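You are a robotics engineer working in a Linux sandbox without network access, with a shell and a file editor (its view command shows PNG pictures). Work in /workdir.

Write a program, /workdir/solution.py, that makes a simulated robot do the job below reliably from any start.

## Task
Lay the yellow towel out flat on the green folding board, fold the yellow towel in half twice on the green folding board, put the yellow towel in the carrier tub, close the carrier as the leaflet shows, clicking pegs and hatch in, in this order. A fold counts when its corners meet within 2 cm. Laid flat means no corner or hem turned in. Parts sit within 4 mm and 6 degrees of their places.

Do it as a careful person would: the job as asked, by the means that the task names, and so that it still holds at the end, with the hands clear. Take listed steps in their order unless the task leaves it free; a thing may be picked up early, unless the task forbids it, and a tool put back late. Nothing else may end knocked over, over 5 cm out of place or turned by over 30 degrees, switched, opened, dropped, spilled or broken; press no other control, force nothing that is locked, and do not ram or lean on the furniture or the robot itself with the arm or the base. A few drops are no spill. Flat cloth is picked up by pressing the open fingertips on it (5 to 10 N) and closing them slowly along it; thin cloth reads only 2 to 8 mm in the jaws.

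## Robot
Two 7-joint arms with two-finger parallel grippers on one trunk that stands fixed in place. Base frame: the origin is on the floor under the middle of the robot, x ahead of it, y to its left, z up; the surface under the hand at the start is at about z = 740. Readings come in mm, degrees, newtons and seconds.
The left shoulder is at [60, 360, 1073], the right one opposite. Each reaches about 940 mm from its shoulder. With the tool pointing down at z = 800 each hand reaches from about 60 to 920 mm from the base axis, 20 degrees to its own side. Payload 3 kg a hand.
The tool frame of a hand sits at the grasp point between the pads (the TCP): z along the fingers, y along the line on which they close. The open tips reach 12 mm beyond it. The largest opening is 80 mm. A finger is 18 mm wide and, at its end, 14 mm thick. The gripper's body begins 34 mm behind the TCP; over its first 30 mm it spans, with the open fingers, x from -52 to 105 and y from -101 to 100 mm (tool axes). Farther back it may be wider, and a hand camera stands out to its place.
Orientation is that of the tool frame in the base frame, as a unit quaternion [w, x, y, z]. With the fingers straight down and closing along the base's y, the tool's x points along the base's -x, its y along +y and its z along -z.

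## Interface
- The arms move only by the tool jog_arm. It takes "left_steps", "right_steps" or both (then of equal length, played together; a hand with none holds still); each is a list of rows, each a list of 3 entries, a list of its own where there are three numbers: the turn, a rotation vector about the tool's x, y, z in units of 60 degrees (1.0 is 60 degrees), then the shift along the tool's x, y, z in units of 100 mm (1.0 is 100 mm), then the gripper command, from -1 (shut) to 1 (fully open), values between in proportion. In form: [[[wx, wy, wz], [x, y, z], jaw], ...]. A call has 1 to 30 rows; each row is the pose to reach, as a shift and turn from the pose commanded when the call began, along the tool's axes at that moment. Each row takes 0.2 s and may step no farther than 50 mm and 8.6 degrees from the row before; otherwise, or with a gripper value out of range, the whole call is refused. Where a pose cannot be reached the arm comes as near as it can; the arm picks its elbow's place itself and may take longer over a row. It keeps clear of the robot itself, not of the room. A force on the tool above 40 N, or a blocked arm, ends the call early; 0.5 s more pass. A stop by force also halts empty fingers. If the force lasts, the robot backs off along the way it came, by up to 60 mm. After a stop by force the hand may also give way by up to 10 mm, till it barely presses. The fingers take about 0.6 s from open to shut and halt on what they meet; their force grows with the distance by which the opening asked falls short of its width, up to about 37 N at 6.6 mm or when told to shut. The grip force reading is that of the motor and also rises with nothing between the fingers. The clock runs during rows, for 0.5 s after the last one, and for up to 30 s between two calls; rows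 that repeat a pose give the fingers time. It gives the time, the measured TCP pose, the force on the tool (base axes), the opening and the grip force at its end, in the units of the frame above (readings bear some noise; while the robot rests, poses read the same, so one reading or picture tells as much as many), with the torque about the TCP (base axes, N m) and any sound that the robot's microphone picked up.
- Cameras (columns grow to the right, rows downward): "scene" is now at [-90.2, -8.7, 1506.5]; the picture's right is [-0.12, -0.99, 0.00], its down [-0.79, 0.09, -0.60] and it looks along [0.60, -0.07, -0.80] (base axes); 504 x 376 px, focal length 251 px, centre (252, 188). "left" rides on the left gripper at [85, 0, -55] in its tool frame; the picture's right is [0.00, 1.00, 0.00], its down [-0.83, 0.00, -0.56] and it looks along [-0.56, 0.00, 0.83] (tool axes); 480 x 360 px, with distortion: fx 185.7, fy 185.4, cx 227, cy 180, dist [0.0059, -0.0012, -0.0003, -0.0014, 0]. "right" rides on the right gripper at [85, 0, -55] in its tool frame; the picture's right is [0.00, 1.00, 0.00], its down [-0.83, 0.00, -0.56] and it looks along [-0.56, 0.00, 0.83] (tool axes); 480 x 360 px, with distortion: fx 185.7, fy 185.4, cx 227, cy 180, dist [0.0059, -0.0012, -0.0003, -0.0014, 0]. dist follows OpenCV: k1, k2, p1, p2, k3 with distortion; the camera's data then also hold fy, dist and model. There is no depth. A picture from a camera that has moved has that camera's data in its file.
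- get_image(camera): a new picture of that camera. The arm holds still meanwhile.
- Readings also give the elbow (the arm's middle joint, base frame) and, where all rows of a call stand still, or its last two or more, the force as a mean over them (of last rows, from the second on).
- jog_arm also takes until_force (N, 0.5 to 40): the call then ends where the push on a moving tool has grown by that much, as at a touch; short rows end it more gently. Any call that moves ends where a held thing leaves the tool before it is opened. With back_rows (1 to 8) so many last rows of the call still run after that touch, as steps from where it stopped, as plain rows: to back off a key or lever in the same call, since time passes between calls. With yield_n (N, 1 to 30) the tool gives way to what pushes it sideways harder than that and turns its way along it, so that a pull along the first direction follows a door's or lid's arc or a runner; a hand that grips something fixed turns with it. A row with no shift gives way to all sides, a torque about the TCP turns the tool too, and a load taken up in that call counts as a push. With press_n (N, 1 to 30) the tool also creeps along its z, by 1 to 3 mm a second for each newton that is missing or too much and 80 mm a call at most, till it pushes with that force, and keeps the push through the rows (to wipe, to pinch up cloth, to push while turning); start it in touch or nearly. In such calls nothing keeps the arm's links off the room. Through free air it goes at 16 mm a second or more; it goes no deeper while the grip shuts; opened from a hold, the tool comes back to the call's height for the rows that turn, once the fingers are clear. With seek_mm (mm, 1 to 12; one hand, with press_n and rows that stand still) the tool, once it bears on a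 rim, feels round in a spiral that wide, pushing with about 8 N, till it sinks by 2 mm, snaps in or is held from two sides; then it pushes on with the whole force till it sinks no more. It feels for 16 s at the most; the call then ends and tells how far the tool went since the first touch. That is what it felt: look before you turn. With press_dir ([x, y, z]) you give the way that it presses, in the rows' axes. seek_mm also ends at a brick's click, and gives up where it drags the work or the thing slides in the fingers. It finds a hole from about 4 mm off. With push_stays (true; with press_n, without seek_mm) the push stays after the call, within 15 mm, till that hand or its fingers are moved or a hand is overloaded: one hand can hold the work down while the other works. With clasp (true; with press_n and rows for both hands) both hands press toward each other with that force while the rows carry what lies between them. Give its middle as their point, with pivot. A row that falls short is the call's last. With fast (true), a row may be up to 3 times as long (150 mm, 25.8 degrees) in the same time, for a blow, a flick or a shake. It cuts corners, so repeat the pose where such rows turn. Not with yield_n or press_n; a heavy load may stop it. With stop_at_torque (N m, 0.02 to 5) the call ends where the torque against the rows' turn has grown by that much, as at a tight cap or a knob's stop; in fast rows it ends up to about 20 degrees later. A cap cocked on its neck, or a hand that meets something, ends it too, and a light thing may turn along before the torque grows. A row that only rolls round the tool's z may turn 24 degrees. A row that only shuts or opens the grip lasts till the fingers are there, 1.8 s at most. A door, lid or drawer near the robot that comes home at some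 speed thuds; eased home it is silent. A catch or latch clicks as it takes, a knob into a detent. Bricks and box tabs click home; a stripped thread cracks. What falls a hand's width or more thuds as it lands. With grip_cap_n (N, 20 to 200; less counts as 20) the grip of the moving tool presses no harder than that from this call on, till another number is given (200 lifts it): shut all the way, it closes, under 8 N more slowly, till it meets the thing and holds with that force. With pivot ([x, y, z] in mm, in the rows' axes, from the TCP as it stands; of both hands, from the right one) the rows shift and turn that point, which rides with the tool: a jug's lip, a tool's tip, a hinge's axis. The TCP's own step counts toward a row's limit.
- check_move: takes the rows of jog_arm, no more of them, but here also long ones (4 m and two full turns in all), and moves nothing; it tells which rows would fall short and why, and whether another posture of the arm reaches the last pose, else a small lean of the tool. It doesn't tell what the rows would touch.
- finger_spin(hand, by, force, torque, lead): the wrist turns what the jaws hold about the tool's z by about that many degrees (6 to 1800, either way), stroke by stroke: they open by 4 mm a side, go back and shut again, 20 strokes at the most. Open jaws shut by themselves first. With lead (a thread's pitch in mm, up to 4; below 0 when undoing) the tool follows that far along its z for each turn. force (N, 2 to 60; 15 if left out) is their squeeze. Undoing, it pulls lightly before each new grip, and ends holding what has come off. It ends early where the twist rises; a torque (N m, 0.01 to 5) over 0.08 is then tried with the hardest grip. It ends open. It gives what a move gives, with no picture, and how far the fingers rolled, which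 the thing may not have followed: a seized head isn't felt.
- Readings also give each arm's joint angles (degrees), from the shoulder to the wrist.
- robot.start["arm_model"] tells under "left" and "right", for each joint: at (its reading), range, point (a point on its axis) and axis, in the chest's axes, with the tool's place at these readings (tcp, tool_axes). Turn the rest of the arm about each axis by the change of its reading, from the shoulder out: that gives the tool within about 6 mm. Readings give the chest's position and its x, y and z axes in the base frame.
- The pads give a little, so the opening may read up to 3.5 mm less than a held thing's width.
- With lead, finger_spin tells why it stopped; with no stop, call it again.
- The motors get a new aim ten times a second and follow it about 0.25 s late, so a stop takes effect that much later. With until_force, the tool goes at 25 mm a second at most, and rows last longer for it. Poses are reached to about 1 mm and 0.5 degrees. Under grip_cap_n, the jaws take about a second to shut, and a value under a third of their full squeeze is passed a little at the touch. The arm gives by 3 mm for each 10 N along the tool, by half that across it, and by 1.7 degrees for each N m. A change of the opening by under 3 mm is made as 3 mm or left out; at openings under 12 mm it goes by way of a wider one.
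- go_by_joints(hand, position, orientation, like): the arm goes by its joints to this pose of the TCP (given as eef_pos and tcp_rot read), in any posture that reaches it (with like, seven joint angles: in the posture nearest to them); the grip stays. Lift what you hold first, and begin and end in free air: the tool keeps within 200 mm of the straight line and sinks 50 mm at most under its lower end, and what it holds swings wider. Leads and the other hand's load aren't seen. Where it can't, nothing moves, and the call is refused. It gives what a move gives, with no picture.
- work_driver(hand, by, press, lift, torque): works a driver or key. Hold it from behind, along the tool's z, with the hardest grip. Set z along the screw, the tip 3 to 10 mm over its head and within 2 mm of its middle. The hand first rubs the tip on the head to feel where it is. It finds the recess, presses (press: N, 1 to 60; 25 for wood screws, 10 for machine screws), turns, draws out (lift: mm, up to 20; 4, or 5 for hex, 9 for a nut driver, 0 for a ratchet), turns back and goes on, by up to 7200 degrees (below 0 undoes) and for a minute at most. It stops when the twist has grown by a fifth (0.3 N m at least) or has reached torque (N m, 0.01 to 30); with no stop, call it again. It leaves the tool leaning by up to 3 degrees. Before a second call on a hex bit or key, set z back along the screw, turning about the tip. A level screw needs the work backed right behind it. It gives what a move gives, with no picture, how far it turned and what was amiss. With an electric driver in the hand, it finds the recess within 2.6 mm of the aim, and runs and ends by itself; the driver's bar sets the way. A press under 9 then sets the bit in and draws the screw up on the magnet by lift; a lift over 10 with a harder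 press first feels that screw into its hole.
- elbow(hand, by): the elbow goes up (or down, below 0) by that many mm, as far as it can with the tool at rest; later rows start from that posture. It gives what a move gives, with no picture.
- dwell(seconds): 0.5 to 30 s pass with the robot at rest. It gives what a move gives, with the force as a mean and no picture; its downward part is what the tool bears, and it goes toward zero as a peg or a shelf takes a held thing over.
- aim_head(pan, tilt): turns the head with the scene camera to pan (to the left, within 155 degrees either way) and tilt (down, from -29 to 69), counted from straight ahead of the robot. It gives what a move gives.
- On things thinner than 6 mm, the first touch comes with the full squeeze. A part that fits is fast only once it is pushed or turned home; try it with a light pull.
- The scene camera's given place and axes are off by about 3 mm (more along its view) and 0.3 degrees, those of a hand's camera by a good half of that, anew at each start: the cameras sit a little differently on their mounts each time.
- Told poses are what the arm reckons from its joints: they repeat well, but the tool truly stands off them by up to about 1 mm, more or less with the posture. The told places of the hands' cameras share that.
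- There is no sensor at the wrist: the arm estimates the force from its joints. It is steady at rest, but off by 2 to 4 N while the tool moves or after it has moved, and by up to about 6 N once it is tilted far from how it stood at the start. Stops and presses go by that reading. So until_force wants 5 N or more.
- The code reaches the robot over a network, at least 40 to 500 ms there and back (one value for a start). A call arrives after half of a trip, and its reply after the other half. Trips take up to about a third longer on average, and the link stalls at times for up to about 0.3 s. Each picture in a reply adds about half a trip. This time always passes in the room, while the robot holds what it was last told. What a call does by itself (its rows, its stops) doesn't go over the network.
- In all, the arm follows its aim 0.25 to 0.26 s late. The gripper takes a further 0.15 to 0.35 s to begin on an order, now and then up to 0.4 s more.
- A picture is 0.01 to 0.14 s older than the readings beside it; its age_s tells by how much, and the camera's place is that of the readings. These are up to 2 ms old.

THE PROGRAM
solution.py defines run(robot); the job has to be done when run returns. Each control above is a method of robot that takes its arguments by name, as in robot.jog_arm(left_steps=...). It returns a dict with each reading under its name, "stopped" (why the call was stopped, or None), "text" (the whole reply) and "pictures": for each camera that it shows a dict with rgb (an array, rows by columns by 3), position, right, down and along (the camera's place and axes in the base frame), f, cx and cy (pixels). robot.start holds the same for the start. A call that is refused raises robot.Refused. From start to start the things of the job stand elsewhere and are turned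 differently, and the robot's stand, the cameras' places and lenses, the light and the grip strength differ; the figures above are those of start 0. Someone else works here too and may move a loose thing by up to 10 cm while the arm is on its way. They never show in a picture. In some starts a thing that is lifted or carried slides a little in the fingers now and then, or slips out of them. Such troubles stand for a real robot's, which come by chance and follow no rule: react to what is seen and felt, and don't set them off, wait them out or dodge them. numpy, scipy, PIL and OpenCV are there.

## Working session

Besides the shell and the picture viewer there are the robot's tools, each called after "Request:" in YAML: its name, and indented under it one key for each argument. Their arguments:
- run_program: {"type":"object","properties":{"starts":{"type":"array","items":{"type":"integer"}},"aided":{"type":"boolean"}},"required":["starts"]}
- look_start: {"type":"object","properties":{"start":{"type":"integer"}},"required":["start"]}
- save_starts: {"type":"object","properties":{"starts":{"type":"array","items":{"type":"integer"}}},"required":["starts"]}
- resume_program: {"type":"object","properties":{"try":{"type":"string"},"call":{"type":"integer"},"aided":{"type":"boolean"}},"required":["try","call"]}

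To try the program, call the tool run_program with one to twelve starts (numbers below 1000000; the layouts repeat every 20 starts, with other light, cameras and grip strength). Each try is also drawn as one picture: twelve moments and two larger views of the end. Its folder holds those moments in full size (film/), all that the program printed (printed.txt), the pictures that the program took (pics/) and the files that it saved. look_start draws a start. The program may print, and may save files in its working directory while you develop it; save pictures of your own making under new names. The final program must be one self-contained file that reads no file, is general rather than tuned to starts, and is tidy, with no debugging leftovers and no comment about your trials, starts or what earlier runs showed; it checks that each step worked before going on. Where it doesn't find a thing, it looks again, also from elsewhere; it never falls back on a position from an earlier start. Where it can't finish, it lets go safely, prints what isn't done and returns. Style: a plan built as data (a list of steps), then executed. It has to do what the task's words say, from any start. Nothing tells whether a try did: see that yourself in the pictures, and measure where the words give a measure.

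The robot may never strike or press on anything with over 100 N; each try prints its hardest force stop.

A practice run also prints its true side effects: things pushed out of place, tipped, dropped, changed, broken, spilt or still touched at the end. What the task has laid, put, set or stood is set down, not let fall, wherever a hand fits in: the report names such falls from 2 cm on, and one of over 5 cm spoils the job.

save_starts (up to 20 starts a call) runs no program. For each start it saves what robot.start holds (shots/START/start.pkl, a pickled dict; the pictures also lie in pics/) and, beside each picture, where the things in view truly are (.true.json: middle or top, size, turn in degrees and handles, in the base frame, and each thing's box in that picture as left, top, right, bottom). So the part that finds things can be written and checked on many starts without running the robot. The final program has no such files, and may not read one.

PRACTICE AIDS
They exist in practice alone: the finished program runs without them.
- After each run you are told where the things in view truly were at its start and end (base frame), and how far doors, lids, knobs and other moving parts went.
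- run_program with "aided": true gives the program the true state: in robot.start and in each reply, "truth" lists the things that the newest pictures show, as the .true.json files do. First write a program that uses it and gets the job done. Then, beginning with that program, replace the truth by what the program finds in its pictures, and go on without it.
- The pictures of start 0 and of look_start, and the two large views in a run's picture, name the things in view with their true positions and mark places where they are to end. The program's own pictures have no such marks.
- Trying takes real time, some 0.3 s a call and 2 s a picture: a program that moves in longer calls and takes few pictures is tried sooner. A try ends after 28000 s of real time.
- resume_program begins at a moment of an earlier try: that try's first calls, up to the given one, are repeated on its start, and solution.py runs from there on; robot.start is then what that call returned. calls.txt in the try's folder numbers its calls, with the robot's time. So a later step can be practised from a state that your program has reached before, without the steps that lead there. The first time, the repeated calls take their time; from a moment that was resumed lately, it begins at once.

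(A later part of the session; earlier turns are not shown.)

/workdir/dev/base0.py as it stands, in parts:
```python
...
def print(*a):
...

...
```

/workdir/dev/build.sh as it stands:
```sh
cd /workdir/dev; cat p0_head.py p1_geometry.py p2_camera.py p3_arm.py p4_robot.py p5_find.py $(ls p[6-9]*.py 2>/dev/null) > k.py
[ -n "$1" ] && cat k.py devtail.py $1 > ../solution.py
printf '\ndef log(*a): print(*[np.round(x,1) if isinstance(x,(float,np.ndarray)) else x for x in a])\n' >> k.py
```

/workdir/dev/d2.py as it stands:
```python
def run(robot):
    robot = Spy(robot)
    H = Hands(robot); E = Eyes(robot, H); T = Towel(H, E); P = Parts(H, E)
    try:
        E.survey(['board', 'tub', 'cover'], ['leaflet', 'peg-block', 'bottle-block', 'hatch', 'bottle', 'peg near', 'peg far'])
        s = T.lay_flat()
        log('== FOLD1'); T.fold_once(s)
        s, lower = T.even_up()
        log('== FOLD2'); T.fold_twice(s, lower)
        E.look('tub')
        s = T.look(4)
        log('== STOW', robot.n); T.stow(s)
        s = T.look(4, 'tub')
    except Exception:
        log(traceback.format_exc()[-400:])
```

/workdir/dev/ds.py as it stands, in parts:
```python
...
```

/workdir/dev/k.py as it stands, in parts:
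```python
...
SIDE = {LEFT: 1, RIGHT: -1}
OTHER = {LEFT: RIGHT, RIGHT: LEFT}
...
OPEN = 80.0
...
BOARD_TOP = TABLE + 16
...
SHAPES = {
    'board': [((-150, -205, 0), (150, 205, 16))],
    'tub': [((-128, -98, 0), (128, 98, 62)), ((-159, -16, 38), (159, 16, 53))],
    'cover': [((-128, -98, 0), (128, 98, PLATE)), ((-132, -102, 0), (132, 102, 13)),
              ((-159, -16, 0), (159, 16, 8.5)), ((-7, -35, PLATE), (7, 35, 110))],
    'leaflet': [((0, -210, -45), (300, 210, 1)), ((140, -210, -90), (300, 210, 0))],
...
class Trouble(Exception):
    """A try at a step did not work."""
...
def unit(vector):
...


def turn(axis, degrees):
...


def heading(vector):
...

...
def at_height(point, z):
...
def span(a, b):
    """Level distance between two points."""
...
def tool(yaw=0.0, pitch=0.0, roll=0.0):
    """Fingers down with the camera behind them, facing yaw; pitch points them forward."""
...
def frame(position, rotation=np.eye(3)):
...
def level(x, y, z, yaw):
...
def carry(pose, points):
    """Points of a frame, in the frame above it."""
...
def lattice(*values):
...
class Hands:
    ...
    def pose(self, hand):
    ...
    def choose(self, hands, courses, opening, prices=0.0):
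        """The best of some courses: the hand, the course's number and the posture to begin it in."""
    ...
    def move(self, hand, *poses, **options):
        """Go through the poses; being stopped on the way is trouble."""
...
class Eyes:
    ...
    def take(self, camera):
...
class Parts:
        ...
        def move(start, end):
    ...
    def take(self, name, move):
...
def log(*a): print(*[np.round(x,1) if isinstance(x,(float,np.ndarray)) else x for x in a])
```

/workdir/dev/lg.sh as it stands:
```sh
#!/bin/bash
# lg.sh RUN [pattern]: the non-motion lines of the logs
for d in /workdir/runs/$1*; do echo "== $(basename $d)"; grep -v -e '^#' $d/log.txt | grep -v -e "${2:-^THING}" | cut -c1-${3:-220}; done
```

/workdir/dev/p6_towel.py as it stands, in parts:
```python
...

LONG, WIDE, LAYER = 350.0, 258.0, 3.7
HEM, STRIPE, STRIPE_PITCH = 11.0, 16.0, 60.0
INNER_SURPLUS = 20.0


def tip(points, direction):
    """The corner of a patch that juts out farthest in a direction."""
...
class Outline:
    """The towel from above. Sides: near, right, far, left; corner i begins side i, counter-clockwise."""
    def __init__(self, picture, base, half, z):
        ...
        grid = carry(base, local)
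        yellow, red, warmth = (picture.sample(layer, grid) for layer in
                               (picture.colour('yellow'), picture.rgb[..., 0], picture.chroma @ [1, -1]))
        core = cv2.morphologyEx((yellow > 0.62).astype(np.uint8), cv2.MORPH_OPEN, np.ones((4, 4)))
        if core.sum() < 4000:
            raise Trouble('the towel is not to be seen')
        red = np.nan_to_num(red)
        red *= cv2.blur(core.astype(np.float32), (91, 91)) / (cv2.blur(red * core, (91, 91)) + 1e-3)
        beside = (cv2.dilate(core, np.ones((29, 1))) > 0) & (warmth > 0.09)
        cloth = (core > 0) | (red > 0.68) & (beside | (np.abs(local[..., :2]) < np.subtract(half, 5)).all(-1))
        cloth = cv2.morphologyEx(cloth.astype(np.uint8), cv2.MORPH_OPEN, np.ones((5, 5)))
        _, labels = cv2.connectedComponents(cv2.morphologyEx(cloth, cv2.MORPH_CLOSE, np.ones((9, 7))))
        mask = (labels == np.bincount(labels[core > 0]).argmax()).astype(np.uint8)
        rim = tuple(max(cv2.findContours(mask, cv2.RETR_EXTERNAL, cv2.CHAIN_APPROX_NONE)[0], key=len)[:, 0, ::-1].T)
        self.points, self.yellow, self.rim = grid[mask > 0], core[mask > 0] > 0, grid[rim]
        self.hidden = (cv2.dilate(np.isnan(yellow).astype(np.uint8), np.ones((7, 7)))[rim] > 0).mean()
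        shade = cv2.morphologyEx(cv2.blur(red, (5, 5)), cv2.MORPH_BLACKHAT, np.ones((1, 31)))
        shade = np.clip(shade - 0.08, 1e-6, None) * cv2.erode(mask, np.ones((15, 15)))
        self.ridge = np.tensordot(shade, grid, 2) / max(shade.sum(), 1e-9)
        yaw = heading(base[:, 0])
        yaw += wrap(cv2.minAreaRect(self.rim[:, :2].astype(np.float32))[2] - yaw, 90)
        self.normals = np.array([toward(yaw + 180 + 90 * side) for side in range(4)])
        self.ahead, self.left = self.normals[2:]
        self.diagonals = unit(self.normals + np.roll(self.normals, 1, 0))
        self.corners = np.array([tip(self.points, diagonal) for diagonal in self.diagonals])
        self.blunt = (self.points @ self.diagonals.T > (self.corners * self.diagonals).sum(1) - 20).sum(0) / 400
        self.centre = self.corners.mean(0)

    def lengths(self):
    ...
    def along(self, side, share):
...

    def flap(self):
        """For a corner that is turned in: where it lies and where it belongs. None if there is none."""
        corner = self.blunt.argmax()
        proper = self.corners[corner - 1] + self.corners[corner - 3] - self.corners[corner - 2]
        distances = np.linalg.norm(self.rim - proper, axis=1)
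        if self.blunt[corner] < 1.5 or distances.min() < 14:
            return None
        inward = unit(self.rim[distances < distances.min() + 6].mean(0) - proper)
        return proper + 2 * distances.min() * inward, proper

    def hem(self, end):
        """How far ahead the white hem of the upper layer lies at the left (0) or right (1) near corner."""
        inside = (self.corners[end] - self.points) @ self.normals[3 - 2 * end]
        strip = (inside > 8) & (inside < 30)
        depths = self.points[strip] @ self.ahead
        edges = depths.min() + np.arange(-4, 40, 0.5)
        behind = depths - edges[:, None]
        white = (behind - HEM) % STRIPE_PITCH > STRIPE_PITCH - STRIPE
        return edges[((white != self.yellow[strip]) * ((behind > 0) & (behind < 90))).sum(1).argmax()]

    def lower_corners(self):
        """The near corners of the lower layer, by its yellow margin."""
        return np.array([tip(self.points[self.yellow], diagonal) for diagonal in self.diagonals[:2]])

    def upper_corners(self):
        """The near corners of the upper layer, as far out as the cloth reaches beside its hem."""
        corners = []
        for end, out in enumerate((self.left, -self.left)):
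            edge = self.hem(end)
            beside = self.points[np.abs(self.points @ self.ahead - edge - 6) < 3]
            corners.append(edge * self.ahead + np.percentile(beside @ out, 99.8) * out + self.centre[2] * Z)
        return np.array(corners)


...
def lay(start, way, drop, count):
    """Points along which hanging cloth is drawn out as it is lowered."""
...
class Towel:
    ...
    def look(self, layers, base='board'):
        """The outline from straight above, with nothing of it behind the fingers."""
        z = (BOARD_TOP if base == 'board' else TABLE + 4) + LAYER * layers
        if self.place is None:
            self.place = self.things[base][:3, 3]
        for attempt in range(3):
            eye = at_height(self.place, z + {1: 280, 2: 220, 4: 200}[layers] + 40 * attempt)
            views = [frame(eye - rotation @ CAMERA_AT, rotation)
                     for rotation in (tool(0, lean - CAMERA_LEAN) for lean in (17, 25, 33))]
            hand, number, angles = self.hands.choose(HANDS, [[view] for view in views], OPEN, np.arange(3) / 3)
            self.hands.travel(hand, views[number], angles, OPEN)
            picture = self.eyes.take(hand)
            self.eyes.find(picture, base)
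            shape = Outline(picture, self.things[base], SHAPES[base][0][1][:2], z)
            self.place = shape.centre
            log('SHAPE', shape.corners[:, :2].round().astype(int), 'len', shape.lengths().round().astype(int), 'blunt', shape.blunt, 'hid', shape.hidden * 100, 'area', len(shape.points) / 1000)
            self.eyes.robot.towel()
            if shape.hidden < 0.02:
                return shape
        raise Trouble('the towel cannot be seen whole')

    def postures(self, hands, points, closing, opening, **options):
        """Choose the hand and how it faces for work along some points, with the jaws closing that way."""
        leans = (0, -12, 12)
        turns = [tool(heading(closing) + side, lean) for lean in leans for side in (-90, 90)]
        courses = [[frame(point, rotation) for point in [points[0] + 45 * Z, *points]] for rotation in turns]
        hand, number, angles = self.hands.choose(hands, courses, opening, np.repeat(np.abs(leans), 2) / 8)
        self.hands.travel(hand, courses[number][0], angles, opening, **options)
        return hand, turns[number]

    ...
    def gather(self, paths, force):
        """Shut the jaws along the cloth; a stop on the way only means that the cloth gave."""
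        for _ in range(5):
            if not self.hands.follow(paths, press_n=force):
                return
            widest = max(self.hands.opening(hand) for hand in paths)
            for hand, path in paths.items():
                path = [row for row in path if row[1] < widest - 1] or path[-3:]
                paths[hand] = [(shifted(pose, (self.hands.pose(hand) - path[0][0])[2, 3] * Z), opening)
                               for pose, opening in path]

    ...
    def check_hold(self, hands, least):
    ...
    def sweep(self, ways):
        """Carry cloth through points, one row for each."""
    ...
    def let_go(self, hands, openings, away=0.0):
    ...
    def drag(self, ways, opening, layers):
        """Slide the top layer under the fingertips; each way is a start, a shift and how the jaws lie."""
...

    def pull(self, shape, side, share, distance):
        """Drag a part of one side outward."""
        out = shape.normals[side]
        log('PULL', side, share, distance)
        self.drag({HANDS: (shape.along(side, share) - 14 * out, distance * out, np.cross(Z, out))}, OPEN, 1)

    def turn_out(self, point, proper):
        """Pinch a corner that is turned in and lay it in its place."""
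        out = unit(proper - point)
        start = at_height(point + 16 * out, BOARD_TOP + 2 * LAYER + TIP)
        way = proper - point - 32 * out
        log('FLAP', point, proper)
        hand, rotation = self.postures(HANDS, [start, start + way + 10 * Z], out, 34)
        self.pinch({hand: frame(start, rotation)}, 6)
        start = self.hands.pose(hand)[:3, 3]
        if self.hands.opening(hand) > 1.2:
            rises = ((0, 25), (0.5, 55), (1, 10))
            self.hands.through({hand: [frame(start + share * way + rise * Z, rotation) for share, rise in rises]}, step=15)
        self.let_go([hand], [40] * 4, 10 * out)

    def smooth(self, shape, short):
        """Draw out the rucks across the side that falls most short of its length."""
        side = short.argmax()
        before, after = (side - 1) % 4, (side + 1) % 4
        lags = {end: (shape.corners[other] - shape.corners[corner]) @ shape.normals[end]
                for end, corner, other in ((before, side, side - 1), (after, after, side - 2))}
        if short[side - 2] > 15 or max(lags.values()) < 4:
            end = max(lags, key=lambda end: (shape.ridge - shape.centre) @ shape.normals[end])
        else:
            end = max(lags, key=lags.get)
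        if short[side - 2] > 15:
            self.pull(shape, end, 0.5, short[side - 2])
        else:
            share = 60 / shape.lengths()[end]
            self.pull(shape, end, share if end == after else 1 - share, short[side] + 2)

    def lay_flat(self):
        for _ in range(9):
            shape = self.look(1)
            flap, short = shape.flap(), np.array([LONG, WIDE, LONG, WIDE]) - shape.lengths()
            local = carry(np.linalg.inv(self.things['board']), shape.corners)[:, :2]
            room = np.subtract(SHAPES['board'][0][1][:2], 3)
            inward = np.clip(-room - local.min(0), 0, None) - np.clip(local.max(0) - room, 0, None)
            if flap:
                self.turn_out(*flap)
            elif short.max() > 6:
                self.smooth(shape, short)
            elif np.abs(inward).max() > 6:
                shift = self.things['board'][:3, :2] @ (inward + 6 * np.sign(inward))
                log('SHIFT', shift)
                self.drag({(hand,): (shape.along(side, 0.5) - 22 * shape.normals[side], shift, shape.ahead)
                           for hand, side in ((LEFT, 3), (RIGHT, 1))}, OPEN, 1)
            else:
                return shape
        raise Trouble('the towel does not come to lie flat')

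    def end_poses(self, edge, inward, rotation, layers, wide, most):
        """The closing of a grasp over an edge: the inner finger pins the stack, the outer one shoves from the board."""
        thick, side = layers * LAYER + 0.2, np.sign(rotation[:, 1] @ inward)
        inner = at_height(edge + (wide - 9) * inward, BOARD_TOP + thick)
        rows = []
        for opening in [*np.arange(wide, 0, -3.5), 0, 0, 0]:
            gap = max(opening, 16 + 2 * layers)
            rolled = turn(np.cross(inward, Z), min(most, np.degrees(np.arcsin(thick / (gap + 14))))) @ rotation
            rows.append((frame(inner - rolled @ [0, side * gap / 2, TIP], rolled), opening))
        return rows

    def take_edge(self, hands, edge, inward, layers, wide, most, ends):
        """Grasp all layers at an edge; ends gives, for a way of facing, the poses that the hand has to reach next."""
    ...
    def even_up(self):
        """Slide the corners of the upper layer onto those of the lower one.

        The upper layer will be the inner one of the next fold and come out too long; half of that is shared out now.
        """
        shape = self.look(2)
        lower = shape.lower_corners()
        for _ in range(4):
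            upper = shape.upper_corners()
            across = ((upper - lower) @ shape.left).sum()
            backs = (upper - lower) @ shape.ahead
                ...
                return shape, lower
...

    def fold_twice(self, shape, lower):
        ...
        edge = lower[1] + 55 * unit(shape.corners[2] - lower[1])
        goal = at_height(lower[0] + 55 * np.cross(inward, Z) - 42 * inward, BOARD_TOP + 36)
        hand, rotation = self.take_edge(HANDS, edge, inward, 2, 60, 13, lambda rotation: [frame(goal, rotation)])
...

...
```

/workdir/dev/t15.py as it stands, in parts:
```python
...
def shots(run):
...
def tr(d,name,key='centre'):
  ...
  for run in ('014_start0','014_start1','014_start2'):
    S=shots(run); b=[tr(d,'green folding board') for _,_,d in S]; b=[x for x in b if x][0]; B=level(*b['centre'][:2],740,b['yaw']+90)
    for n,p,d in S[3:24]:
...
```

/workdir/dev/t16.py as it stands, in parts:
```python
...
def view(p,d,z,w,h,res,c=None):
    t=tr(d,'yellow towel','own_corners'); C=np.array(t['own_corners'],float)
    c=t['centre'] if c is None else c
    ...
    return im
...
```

View /workdir/v/b.png

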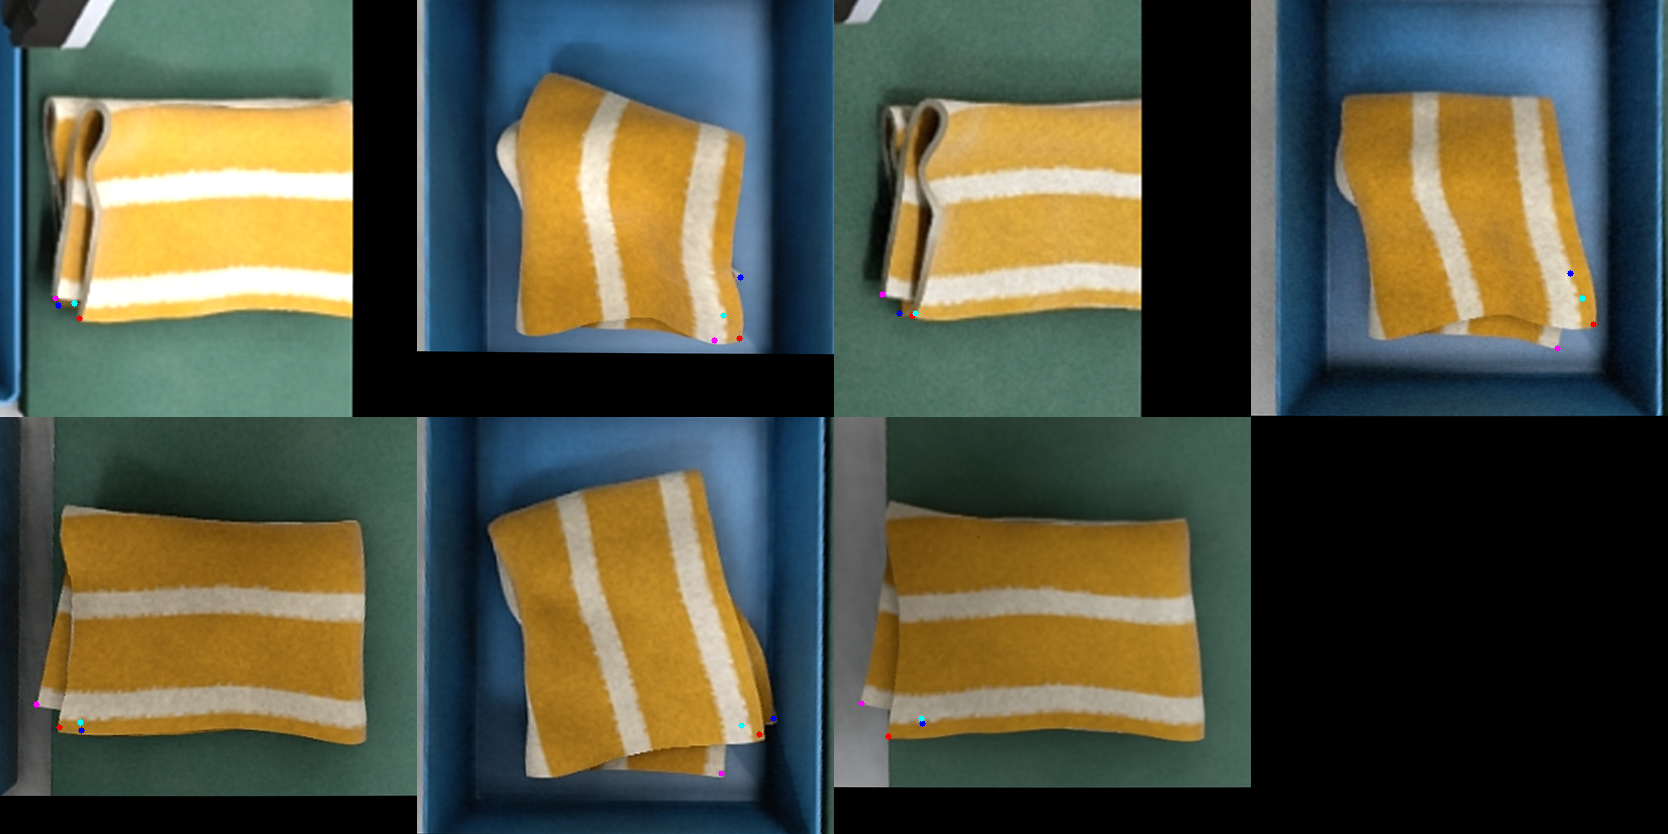

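View /workdir/v/a.png

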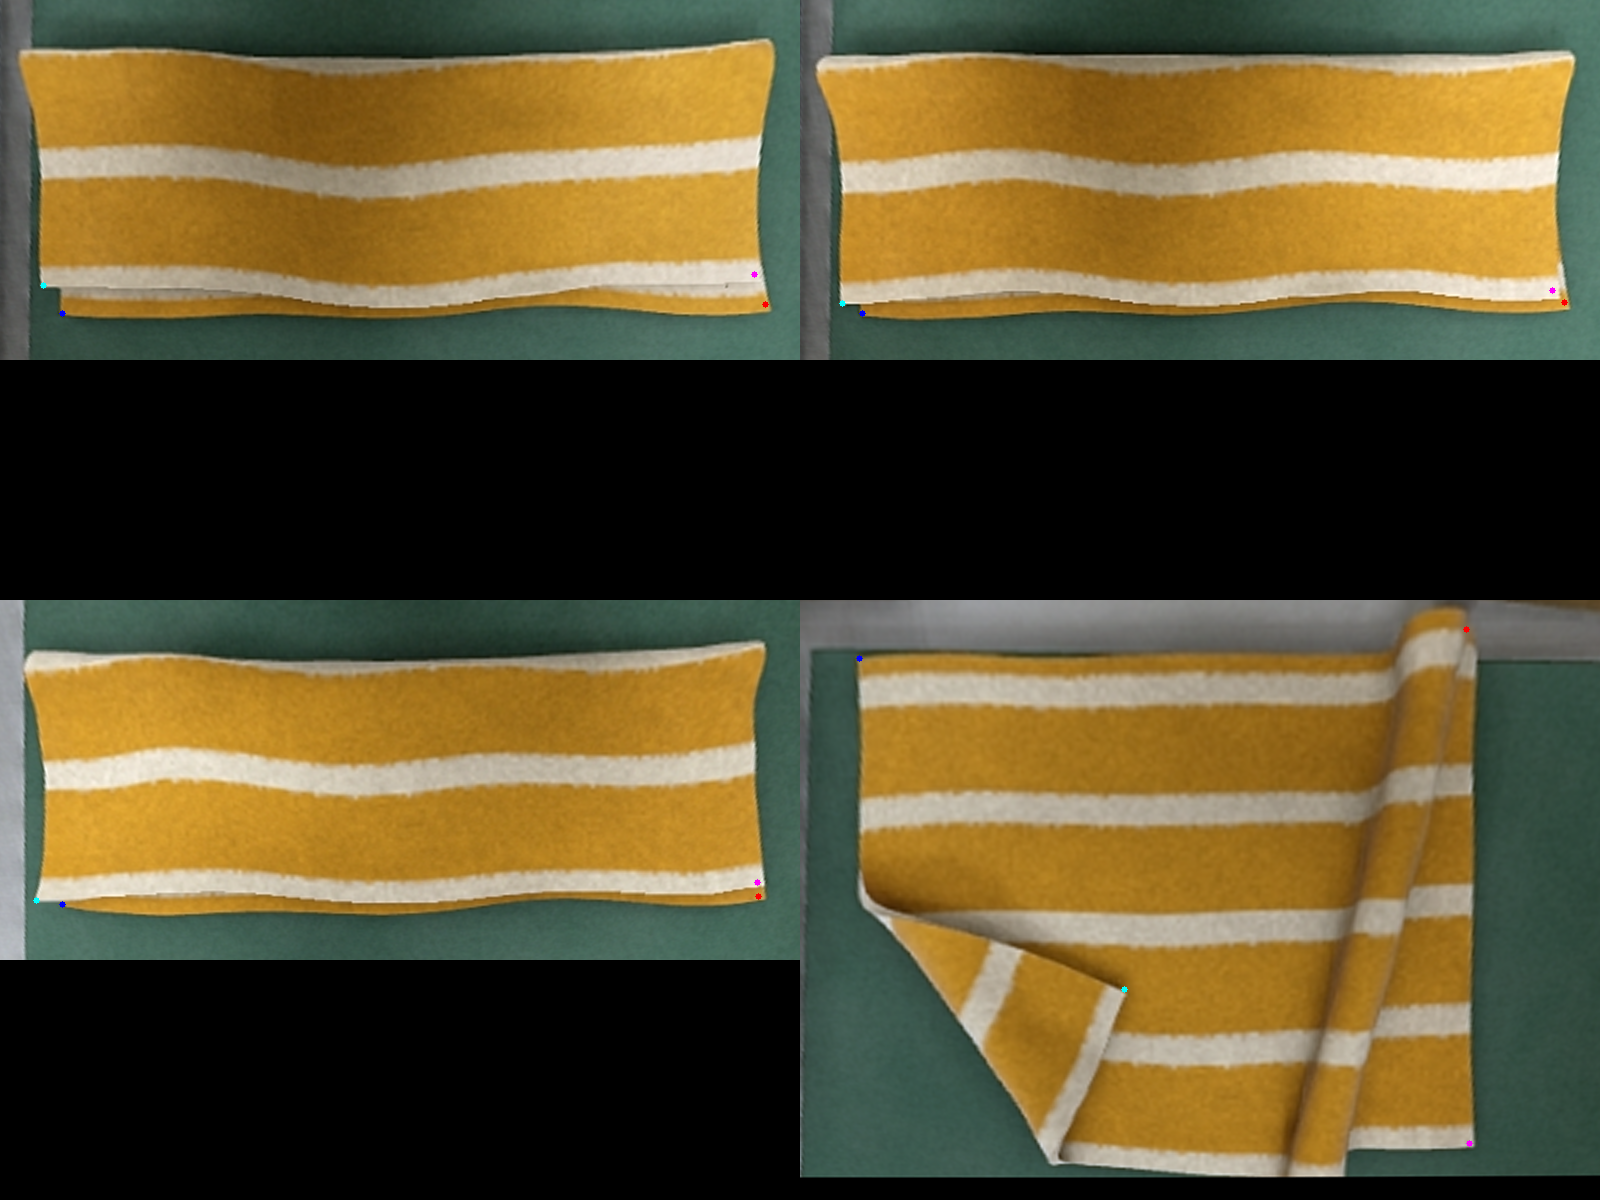

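```bash
cd /workdir/dev
python3 - <<'EOF'
s=open('p6_towel.py').read()
s=s.replace("INNER_SURPLUS = 20.0\n","UPPER_AHEAD, UPPER_LEFT = np.array([0.0, -7.0]), 11.0\n")
s=s.replace("        self.points, self.yellow, self.rim =","        self.eye = picture.position\n        self.points, self.yellow, self.rim =")
a=s.index("    def flap(self)"); b=s.index("    def hem(")
s=s[:a]+'''    def raised(self, points, z):
        """Where points truly are if they lie at that height."""
        return self.eye + (points - self.eye) * (z - self.eye[2]) / (self.centre[2] - self.eye[2])

    def flap(self):
        """For a corner that is turned in: where it lies and where it belongs. None if there is none."""
        corner = self.blunt.argmax()
        neighbour, way = self.corners[3 - corner], self.normals[0 if corner < 2 else 2]
        offsets = self.rim - neighbour
        side = offsets[(np.abs(offsets @ way - 55) < 35) & (np.abs(offsets @ self.left) < 25)]
        slope, _ = np.polyfit(side @ way, side @ self.left, 1)
        proper = neighbour + WIDE * unit(way + slope * self.left)
        distances = np.linalg.norm(self.raised(self.rim, BOARD_TOP + 11) - proper, axis=1)
        if self.blunt[corner] < 1.7 or distances.min() < 22:
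            return None
        inward = unit(self.rim[distances < distances.min() + 6].mean(0) - proper)
        return proper + 2 * distances.min() * inward, proper

    def misplacement(self, side):
        """How the two corners of a side would have to move to make a true rectangle with the opposite side."""
        ends, across = self.corners[[side, side - 3]], self.corners[[side - 1, side - 2]]
        return across + (WIDE, LONG)[side % 2] * np.cross(unit(across[1] - across[0]), Z) - ends

'''+s[b:]
s=s.replace("return np.array([tip(self.points[self.yellow], diagonal) for diagonal in self.diagonals[:2]])",
"return self.raised(np.array([tip(self.points[self.yellow], diagonal) for diagonal in self.diagonals[:2]]),\n                           BOARD_TOP + 3.5)")
s=s.replace("        return np.array(corners)\n","        return self.raised(np.array(corners), BOARD_TOP + 11)\n")
s=s.replace('''    def postures(self, hands, points, closing, opening, **options):
        """Choose the hand and how it faces for work along some points, with the jaws closing that way."""
        leans = (0, -12, 12)
        turns = [tool(heading(closing) + side, lean) for lean in leans for side in (-90, 90)]
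        courses = [[frame(point, rotation) for point in [points[0] + 45 * Z, *points]] for rotation in turns]
        hand, number, angles = self.hands.choose(hands, courses, opening, np.repeat(np.abs(leans), 2) / 8)
''','''    def postures(self, hands, points, closing, opening, **options):
        """Choose the hand and how it faces for work along some points, with the jaws closing that way (or any)."""
        yaws = range(-135, 181, 45) if closing is None else heading(closing) + np.array([-90, 90])
        choices = lattice(yaws, (0, -12, 12))
        turns = [tool(yaw, lean) for yaw, lean in choices]
        courses = [[frame(point, rotation) for point in [points[0] + 45 * Z, *points]] for rotation in turns]
        hand, number, angles = self.hands.choose(hands, courses, opening, np.abs(choices[:, 1]) / 8)
''')
a=s.index("    def pull(self"); b=s.index("    def turn_out")
s=s[:a]+'''    def pull(self, shape, side, shift):
        """Drag a side by its middle; the first part of the way only takes up slack."""
        out = shape.normals[side]
        log('PULL', side, shift)
        self.drag({HANDS: (shape.along(side, 0.5) - 14 * out, shift + 8 * out, np.cross(Z, out))}, OPEN, 1)

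'''+s[b:]
a=s.index("    def smooth(self"); b=s.index("    def end_poses")
s=s[:a]+'''    def smooth(self, shape, short):
        """Draw out the rucks across a side that falls short of its length, toward the end that they are nearer."""
        side = short.argmax()
        end = max((side - 1) % 4, (side + 1) % 4, key=lambda end: (shape.ridge - shape.centre) @ shape.normals[end])
        if short[side - 2] > 15:
            return self.pull(shape, end, shape.misplacement(end).mean(0))
        end = max((side - 1) % 4, (side + 1) % 4, key=lambda end: self.lag(shape, side, end))
        corner = end if end == (side + 1) % 4 else side
        log('CORNER', corner, end, short[side])
        self.drag({HANDS: (shape.corners[corner] - 36 * shape.diagonals[corner],
                           (short[side] + 3) * shape.normals[end], None)}, 8, 1)

    def lag(self, shape, side, end):
        """How far the corner between a side and an end lags behind the rest of that end."""
        corner = end if end == (side + 1) % 4 else side
        return np.percentile(shape.rim @ shape.normals[end], 96) - shape.corners[corner] @ shape.normals[end]

    def lay_flat(self):
        for _ in range(10):
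            shape = self.look(1)
            flap, short = shape.flap(), np.array([LONG, WIDE - 3, LONG, WIDE - 3]) - shape.lengths()
            local = carry(np.linalg.inv(self.things['board']), shape.corners)[:, :2]
            room = np.array(SHAPES['board'][0][1][:2])
            inward = np.clip(-room - local.min(0), 0, None) - np.clip(local.max(0) - room, 0, None)
            if flap:
                self.turn_out(*flap)
            elif short.max() > 7:
                self.smooth(shape, short)
            elif np.abs(inward).max() > 10:
                shift = self.things['board'][:3, :2] @ inward
                self.pull(shape, (shape.normals @ shift).argmax(), shift)
            else:
                return shape
        raise Trouble('the towel does not come to lie flat')

'''+s[b:]
a=s.index("            across = (("); b=s.index("            shape = self.look(2)\n        raise")
s=s[:a]+'''            across = UPPER_LEFT - (upper[0] - lower[0]) @ shape.left
            aheads = UPPER_AHEAD - (upper - lower) @ shape.ahead
            log('LAYERS lower', lower[:, :2], 'upper', upper[:, :2], 'across', across, 'aheads', aheads)
            if abs(across) < 3 and np.abs(aheads).max() < 3:
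                return shape, lower
            shifts = [across * shape.left + ahead * shape.ahead for ahead in aheads]
            self.drag({(hand,): (corner + 30 * shape.ahead - 26 * SIDE[hand] * shape.left, 1.3 * shift, shape.ahead)
                       for hand, corner, shift in zip(HANDS, upper, shifts)}, 16, 2)
'''+s[b:]
s=s.replace("- 42 * inward, BOARD_TOP + 36)","- 47 * inward, BOARD_TOP + 36)")
s=s.replace("for _ in range(4):\n            upper","for _ in range(5):\n            upper")
s+='''
    def stow_by_fold(self, shape, share=0.5):
        """Take all four layers at the last fold, and draw the hanging towel out on the floor of the tub."""
        tub, inward = self.things['tub'], shape.left
        edge = shape.along(1, share)
        quarter = turn(Z, heading(tub[:, 0]) + 180 - heading(inward))
        aside = (0.5 - share) * 128
        top, end = carry(tub, [[-100, -aside, 190], [55, -aside, 42]])
        hand, rotation = self.take_edge(HANDS, edge, inward, 4, 62, 20, lambda rotation: [
            frame(top + 50 * Z, quarter @ rotation), frame(end, quarter @ rotation)])
        start = self.hands.pose(hand)[:3, 3]
        self.hands.move(hand, *(frame(start + way * inward + rise * Z, rotation)
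                                for way, rise in ((10, 35), (45, 100), (90, 165), (100, 215))), step=15)
        self.check_hold([hand], 10)
        self.hands.move(hand, frame(at_height(top, start[2] + 215), quarter @ rotation), step=20, hold=3)
        self.hands.move(hand, frame(top, quarter @ rotation), step=12)
        self.eyes.take(OTHER[hand])
        touched = top + 45 * tub[:3, 0] - 36 * Z
        self.sweep({hand: ([*np.linspace(top, touched, 6)[1:], *lay(touched, at_height(end - touched, 0), (touched - end)[2], 14)], quarter @ rotation)})
        self.check_hold([hand], 10)
        self.let_go([hand], (25, 35, 45, 50, 50), 10 * tub[:3, 0])
        self.place = tub[:3, 3]
'''
open('p6_towel.py','w').write(s)
EOF
sh build.sh; cat > t17.py <<'EOF'
from t15 import *
for run in ['015_start%d'%i for i in range(6)]:
    S=shots(run); b=[tr(d,'green folding board') for _,_,d in S]; b=[x for x in b if x][0]; B=level(*b['centre'][:2],740,b['yaw']+90)
    for n,p,d in S[3:]:
        t=tr(d,'yellow towel','own_corners')
        if not t: continue
        C=np.array(t['own_corners'])[[2,3,0,1]]; two=span(C[0],C[3])<60
        if span(C[0],C[1])<80: continue
        o=Outline(p,B,(150,205),756+3.7*(1+two))
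        if o.hidden>0.02: continue
        if two: print(run[4:],n,'lower',(o.lower_corners()-C[[3,2]])[:,:2].ravel(),'upper',(o.upper_corners()-C[[0,1]])[:,:2].ravel()); continue
        f=o.flap()
        if f: print(run[4:],n,'flap',(f[0]-C[0])[:2], 'hid',o.hidden.round(3))
        elif o.lengths().min()>240 and o.lengths().max()<330: print(run[4:],n,'mis',o.misplacement(1)[:,:2].ravel(),(o.ridge-o.centre)[:2])
EOF
python3 t17.py; grep -h SHAPE ../runs/015_start[01]/log.txt | head -8
```

```text
start0 10 flap [ 10. -10.] hid 0.0
start0 24 flap [  1. -15.] hid 0.0
start0 40 mis [-22. -40. -30. -57.] [-16. -91.]
start0 120 lower [ 1. -1.  0.  1.] upper [-4.  4. -1. -4.]
start0 136 lower [12.  5.  0.  1.] upper [-1.  5. -1. -1.]
start0 151 lower [15. 12. 17.  4.] upper [-1.  6.  0. -2.]
start1 10 flap [  3. -16.] hid 0.0
start1 25 flap [ -3. -18.] hid 0.0
start1 40 mis [-16. -41. -25. -46.] [-27. -86.]
start1 96 lower [ 1. -3.  1. -4.] upper [-1.  1.  2. -6.]
start1 112 lower [14.  7.  0. -2.] upper [-1.  1.  1. -4.]
start2 13 flap [ 10. -13.] hid 0.0
start2 29 mis [-15. -41. -25. -46.] [-20. -89.]
start3 10 flap [  8. -14.] hid 0.011
start3 24 flap [  4. -18.] hid 0.0
start3 39 mis [-20. -39. -32. -54.] [-25. -89.]
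start3 61 flap [ 231. -305.] hid 0.0
start4 12 flap [  7. -15.] hid 0.0
start4 27 mis [-16. -40. -28. -47.] [-22. -88.]
start4 68 lower [ 1. -1. -0.  0.] upper [-0.  3.  1. -5.]
start4 84 lower [10.  5. -1.  3.] upper [ 0.  3.  0. -7.]
start4 99 lower [14. 14.  0.  1.] upper [ 1.  4.  0. -9.]
start5 13 flap [  6. -14.] hid 0.0
start5 29 mis [-12. -42. -24. -47.] [-20. -89.]
start5 78 lower [ 2.  0. -1.  1.] upper [-0.  3. -1. -1.]
start5 94 lower [ 1. -1. -2.  1.] upper [ 2.  3. -1. -4.]
SHAPE [[315,80],[321,-130],[595,-119],[568,172]] len [210,275,292,270] blunt [2.6,1.1,1.2,1.2] hid 0.0 area 71.6
SHAPE [[315,82],[321,-131],[594,-121],[570,174]] len [213,273,296,271] blunt [2.4,1.,1.2,1.2] hid 11.6 area 71.9
SHAPE [[317,81],[322,-132],[592,-119],[570,172]] len [212,270,292,270] blunt [2.6,1.1,1.3,1.2] hid 0.0 area 71.7
SHAPE [[313,181],[322,-131],[594,-122],[569,174]] len [312,272,297,257] blunt [1.1,1.1,1.2,1.2] hid 17.3 area 79.9
SHAPE [[309,179],[322,-131],[592,-121],[570,173]] len [310,270,295,262] blunt [1.,1.1,1.2,1.2] hid 0.0 area 79.8
SHAPE [[308,180],[324,-149],[568,-168],[569,173]] len [329,245,341,262] blunt [1.,1.2,1.2,1.2] hid 10.6 area 88.1
SHAPE [[309,179],[324,-149],[568,-168],[570,172]] len [328,245,341,262] blunt [1.1,1.1,1.1,1.2] hid 0.0 area 87.7
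SHAPE [[308,175],[325,-171],[576,-168],[569,172]] len [347,252,340,262] blunt [1.,1.1,1.8,1.2] hid 0.0 area 91.2
```

```bash
cd /workdir/dev; python3 - <<'EOF'
s=open('p6_towel.py').read()
s=s.replace("return proper + 2 * distances.min() * inward, proper","return proper + (2 * distances.min() - 14) * inward, proper")
s=s.replace("shape.misplacement(end).mean(0))","min(shape.misplacement(end), key=np.linalg.norm))")
s=s.replace("np.array(corners), BOARD_TOP + 11)","np.array(corners), BOARD_TOP + 12.5)")
s=s.replace("for lean in (17, 25, 33))","for lean in (21, 28, 35))")
s=s.replace("        self.centre = self.corners.mean(0)\n","        self.centre = at_height((self.rim @ self.normals.T).max(0) @ self.normals / 2, z)\n")
open('p6_towel.py','w').write(s)
EOF
cd ..; python3 dev/t16.py 2 015_start3:61,i-1 015_start0:i9,i10
```

```text
(no output)
```

View /workdir/v/a.png

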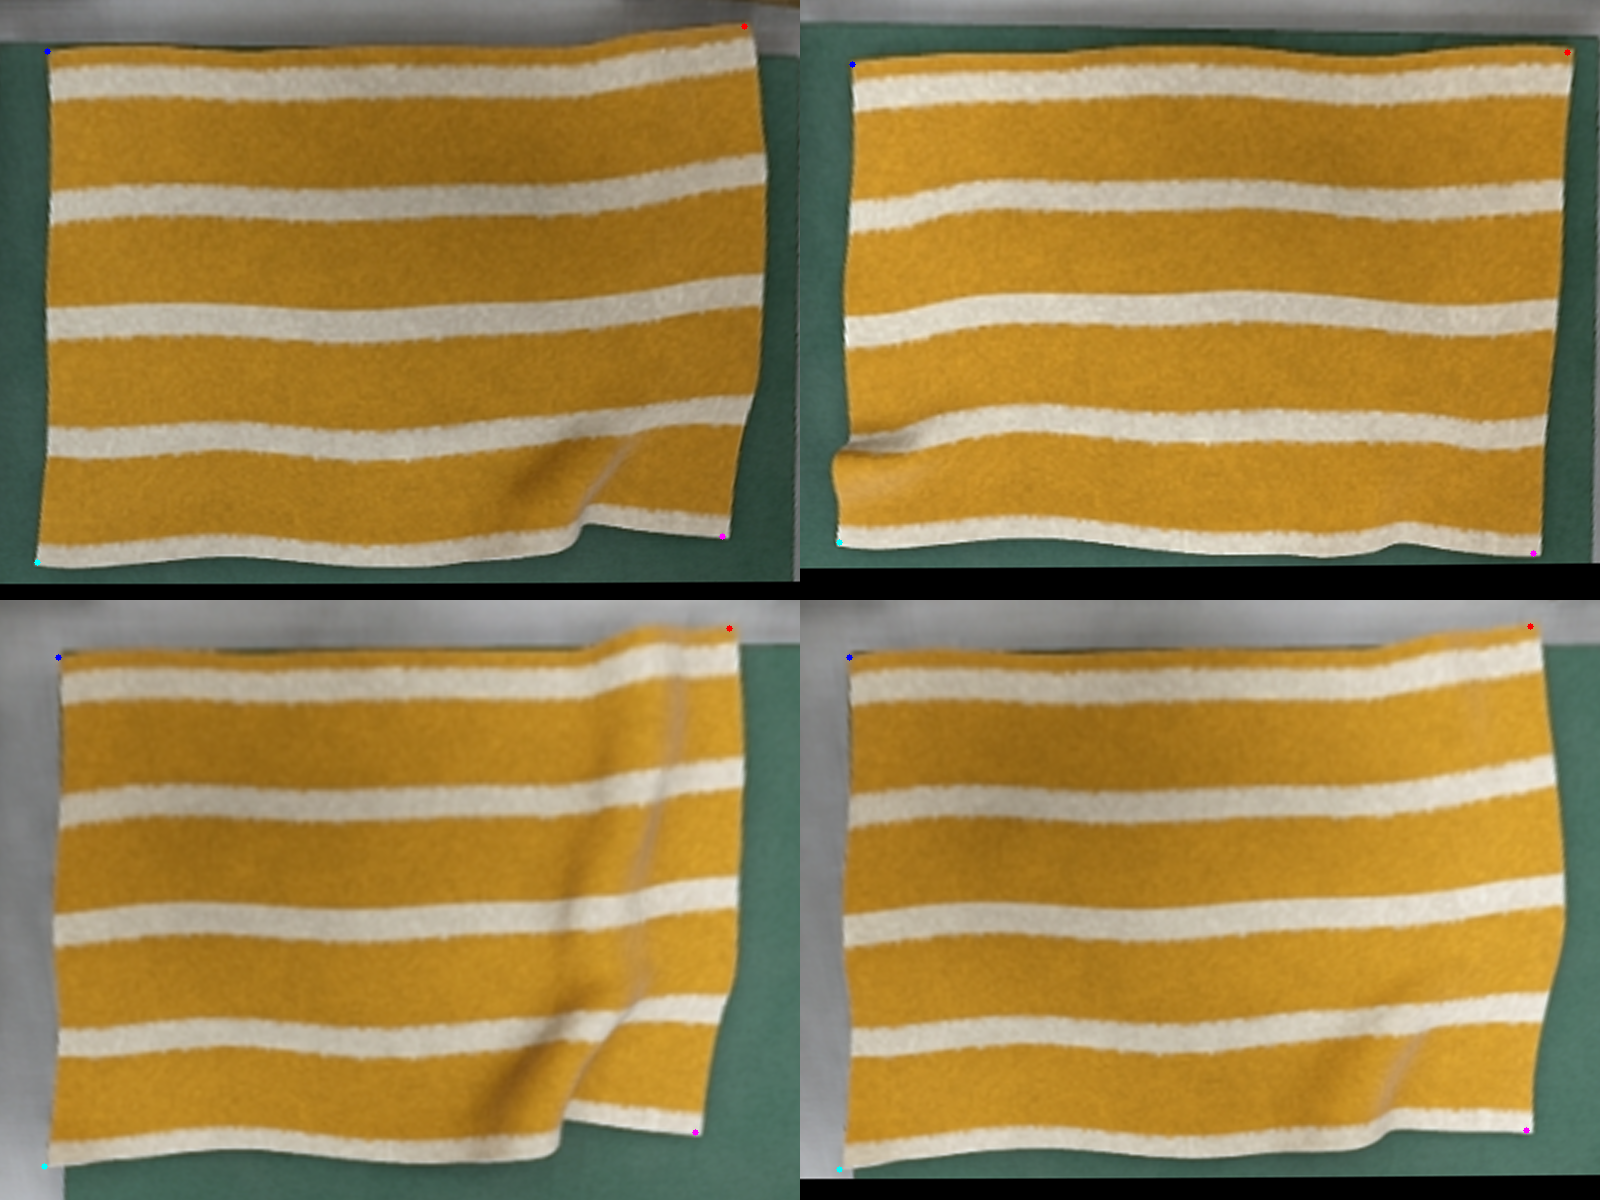

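```bash
cd /workdir/dev; python3 - <<'EOF'
s=open('p6_towel.py').read()
s=s.replace("LONG, WIDE, LAYER = 350.0,","LONG, WIDE, LAYER = 356.0,")
s=s.replace("beside = (cv2.dilate(core, np.ones((29, 1))) > 0) & (warmth > 0.09)","beside = (cv2.dilate(core, np.ones((53, 1))) > 0) & (warmth > 0.09) & (np.abs(yellow - 0.36) > 0.09)")
s=s.replace("cloth = cv2.morphologyEx(cloth.astype(np.uint8), cv2.MORPH_OPEN, np.ones((5, 5)))","cloth = cv2.morphologyEx(cloth.astype(np.uint8), cv2.MORPH_OPEN, np.ones((3, 7)))")
s=s.replace("np.array([LONG, WIDE - 3, LONG, WIDE - 3])","np.array([LONG, WIDE, LONG, WIDE])").replace("short.max() > 7","short.max() > 9").replace("short[side - 2] > 15","short[side - 2] > 18").replace("(short[side] + 3) * shape","short[side] * shape").replace("shift + 8 * out","shift + 5 * out")
open('p6_towel.py','w').write(s)
EOF
sh build.sh; cat > t18.py <<'EOF'
from t15 import *
E=[]
for run in sys.argv[1:]:
    S=shots(run); b=[tr(d,'green folding board') for _,_,d in S]; b=[x for x in b if x][0]; B=level(*b['centre'][:2],740,b['yaw']+90)
    for n,p,d in S[3:]:
        t=tr(d,'yellow towel','own_corners')
        if not t: continue
        C=np.array(t['own_corners'])[[2,3,0,1]]
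        if span(C[0],C[3])<230 or span(C[0],C[1])<320: continue
        o=Outline(p,B,(150,205),756+3.7)
        if o.hidden>0.02: continue
        e=(o.corners-C)[:,:2].ravel(); E.append(e)
        if np.abs(e).max()>6 or o.flap(): print(run,n,e,o.flap())
print(np.mean(E,0),np.std(E,0),len(E))
EOF
python3 t18.py 015_start{0,1,2,3,4,5}; sed -i 's/T.stow(s)/T.stow_by_fold(s)/' d2.py; sh build.sh d2.py
```

```text
015_start0 51 [-6.  6.  0. -3. -3.  0.  3. -6.] None
015_start0 60 [-6.  7. -0. -2. -2. -1.  1. -3.] None
015_start0 74 [-7.  7. -1. -1.  2. -3. -1. -0.] None
015_start0 101 [-6.  7. -1. -2.  5. -4.  1. -3.] None
015_start1 53 [ -3.  -0.   1.  -3.   5. -11.  -1.  -3.] None
015_start3 70 [-2.  1.  1. -3. -6.  2.  1. -2.] None
015_start4 38 [ -1.   3.  -0.   0.   5. -10.   1.   0.] None
[-3.  3. -0. -1. -1. -2.  1. -1.] [2. 2. 1. 2. 3. 4. 1. 2.] 22
```

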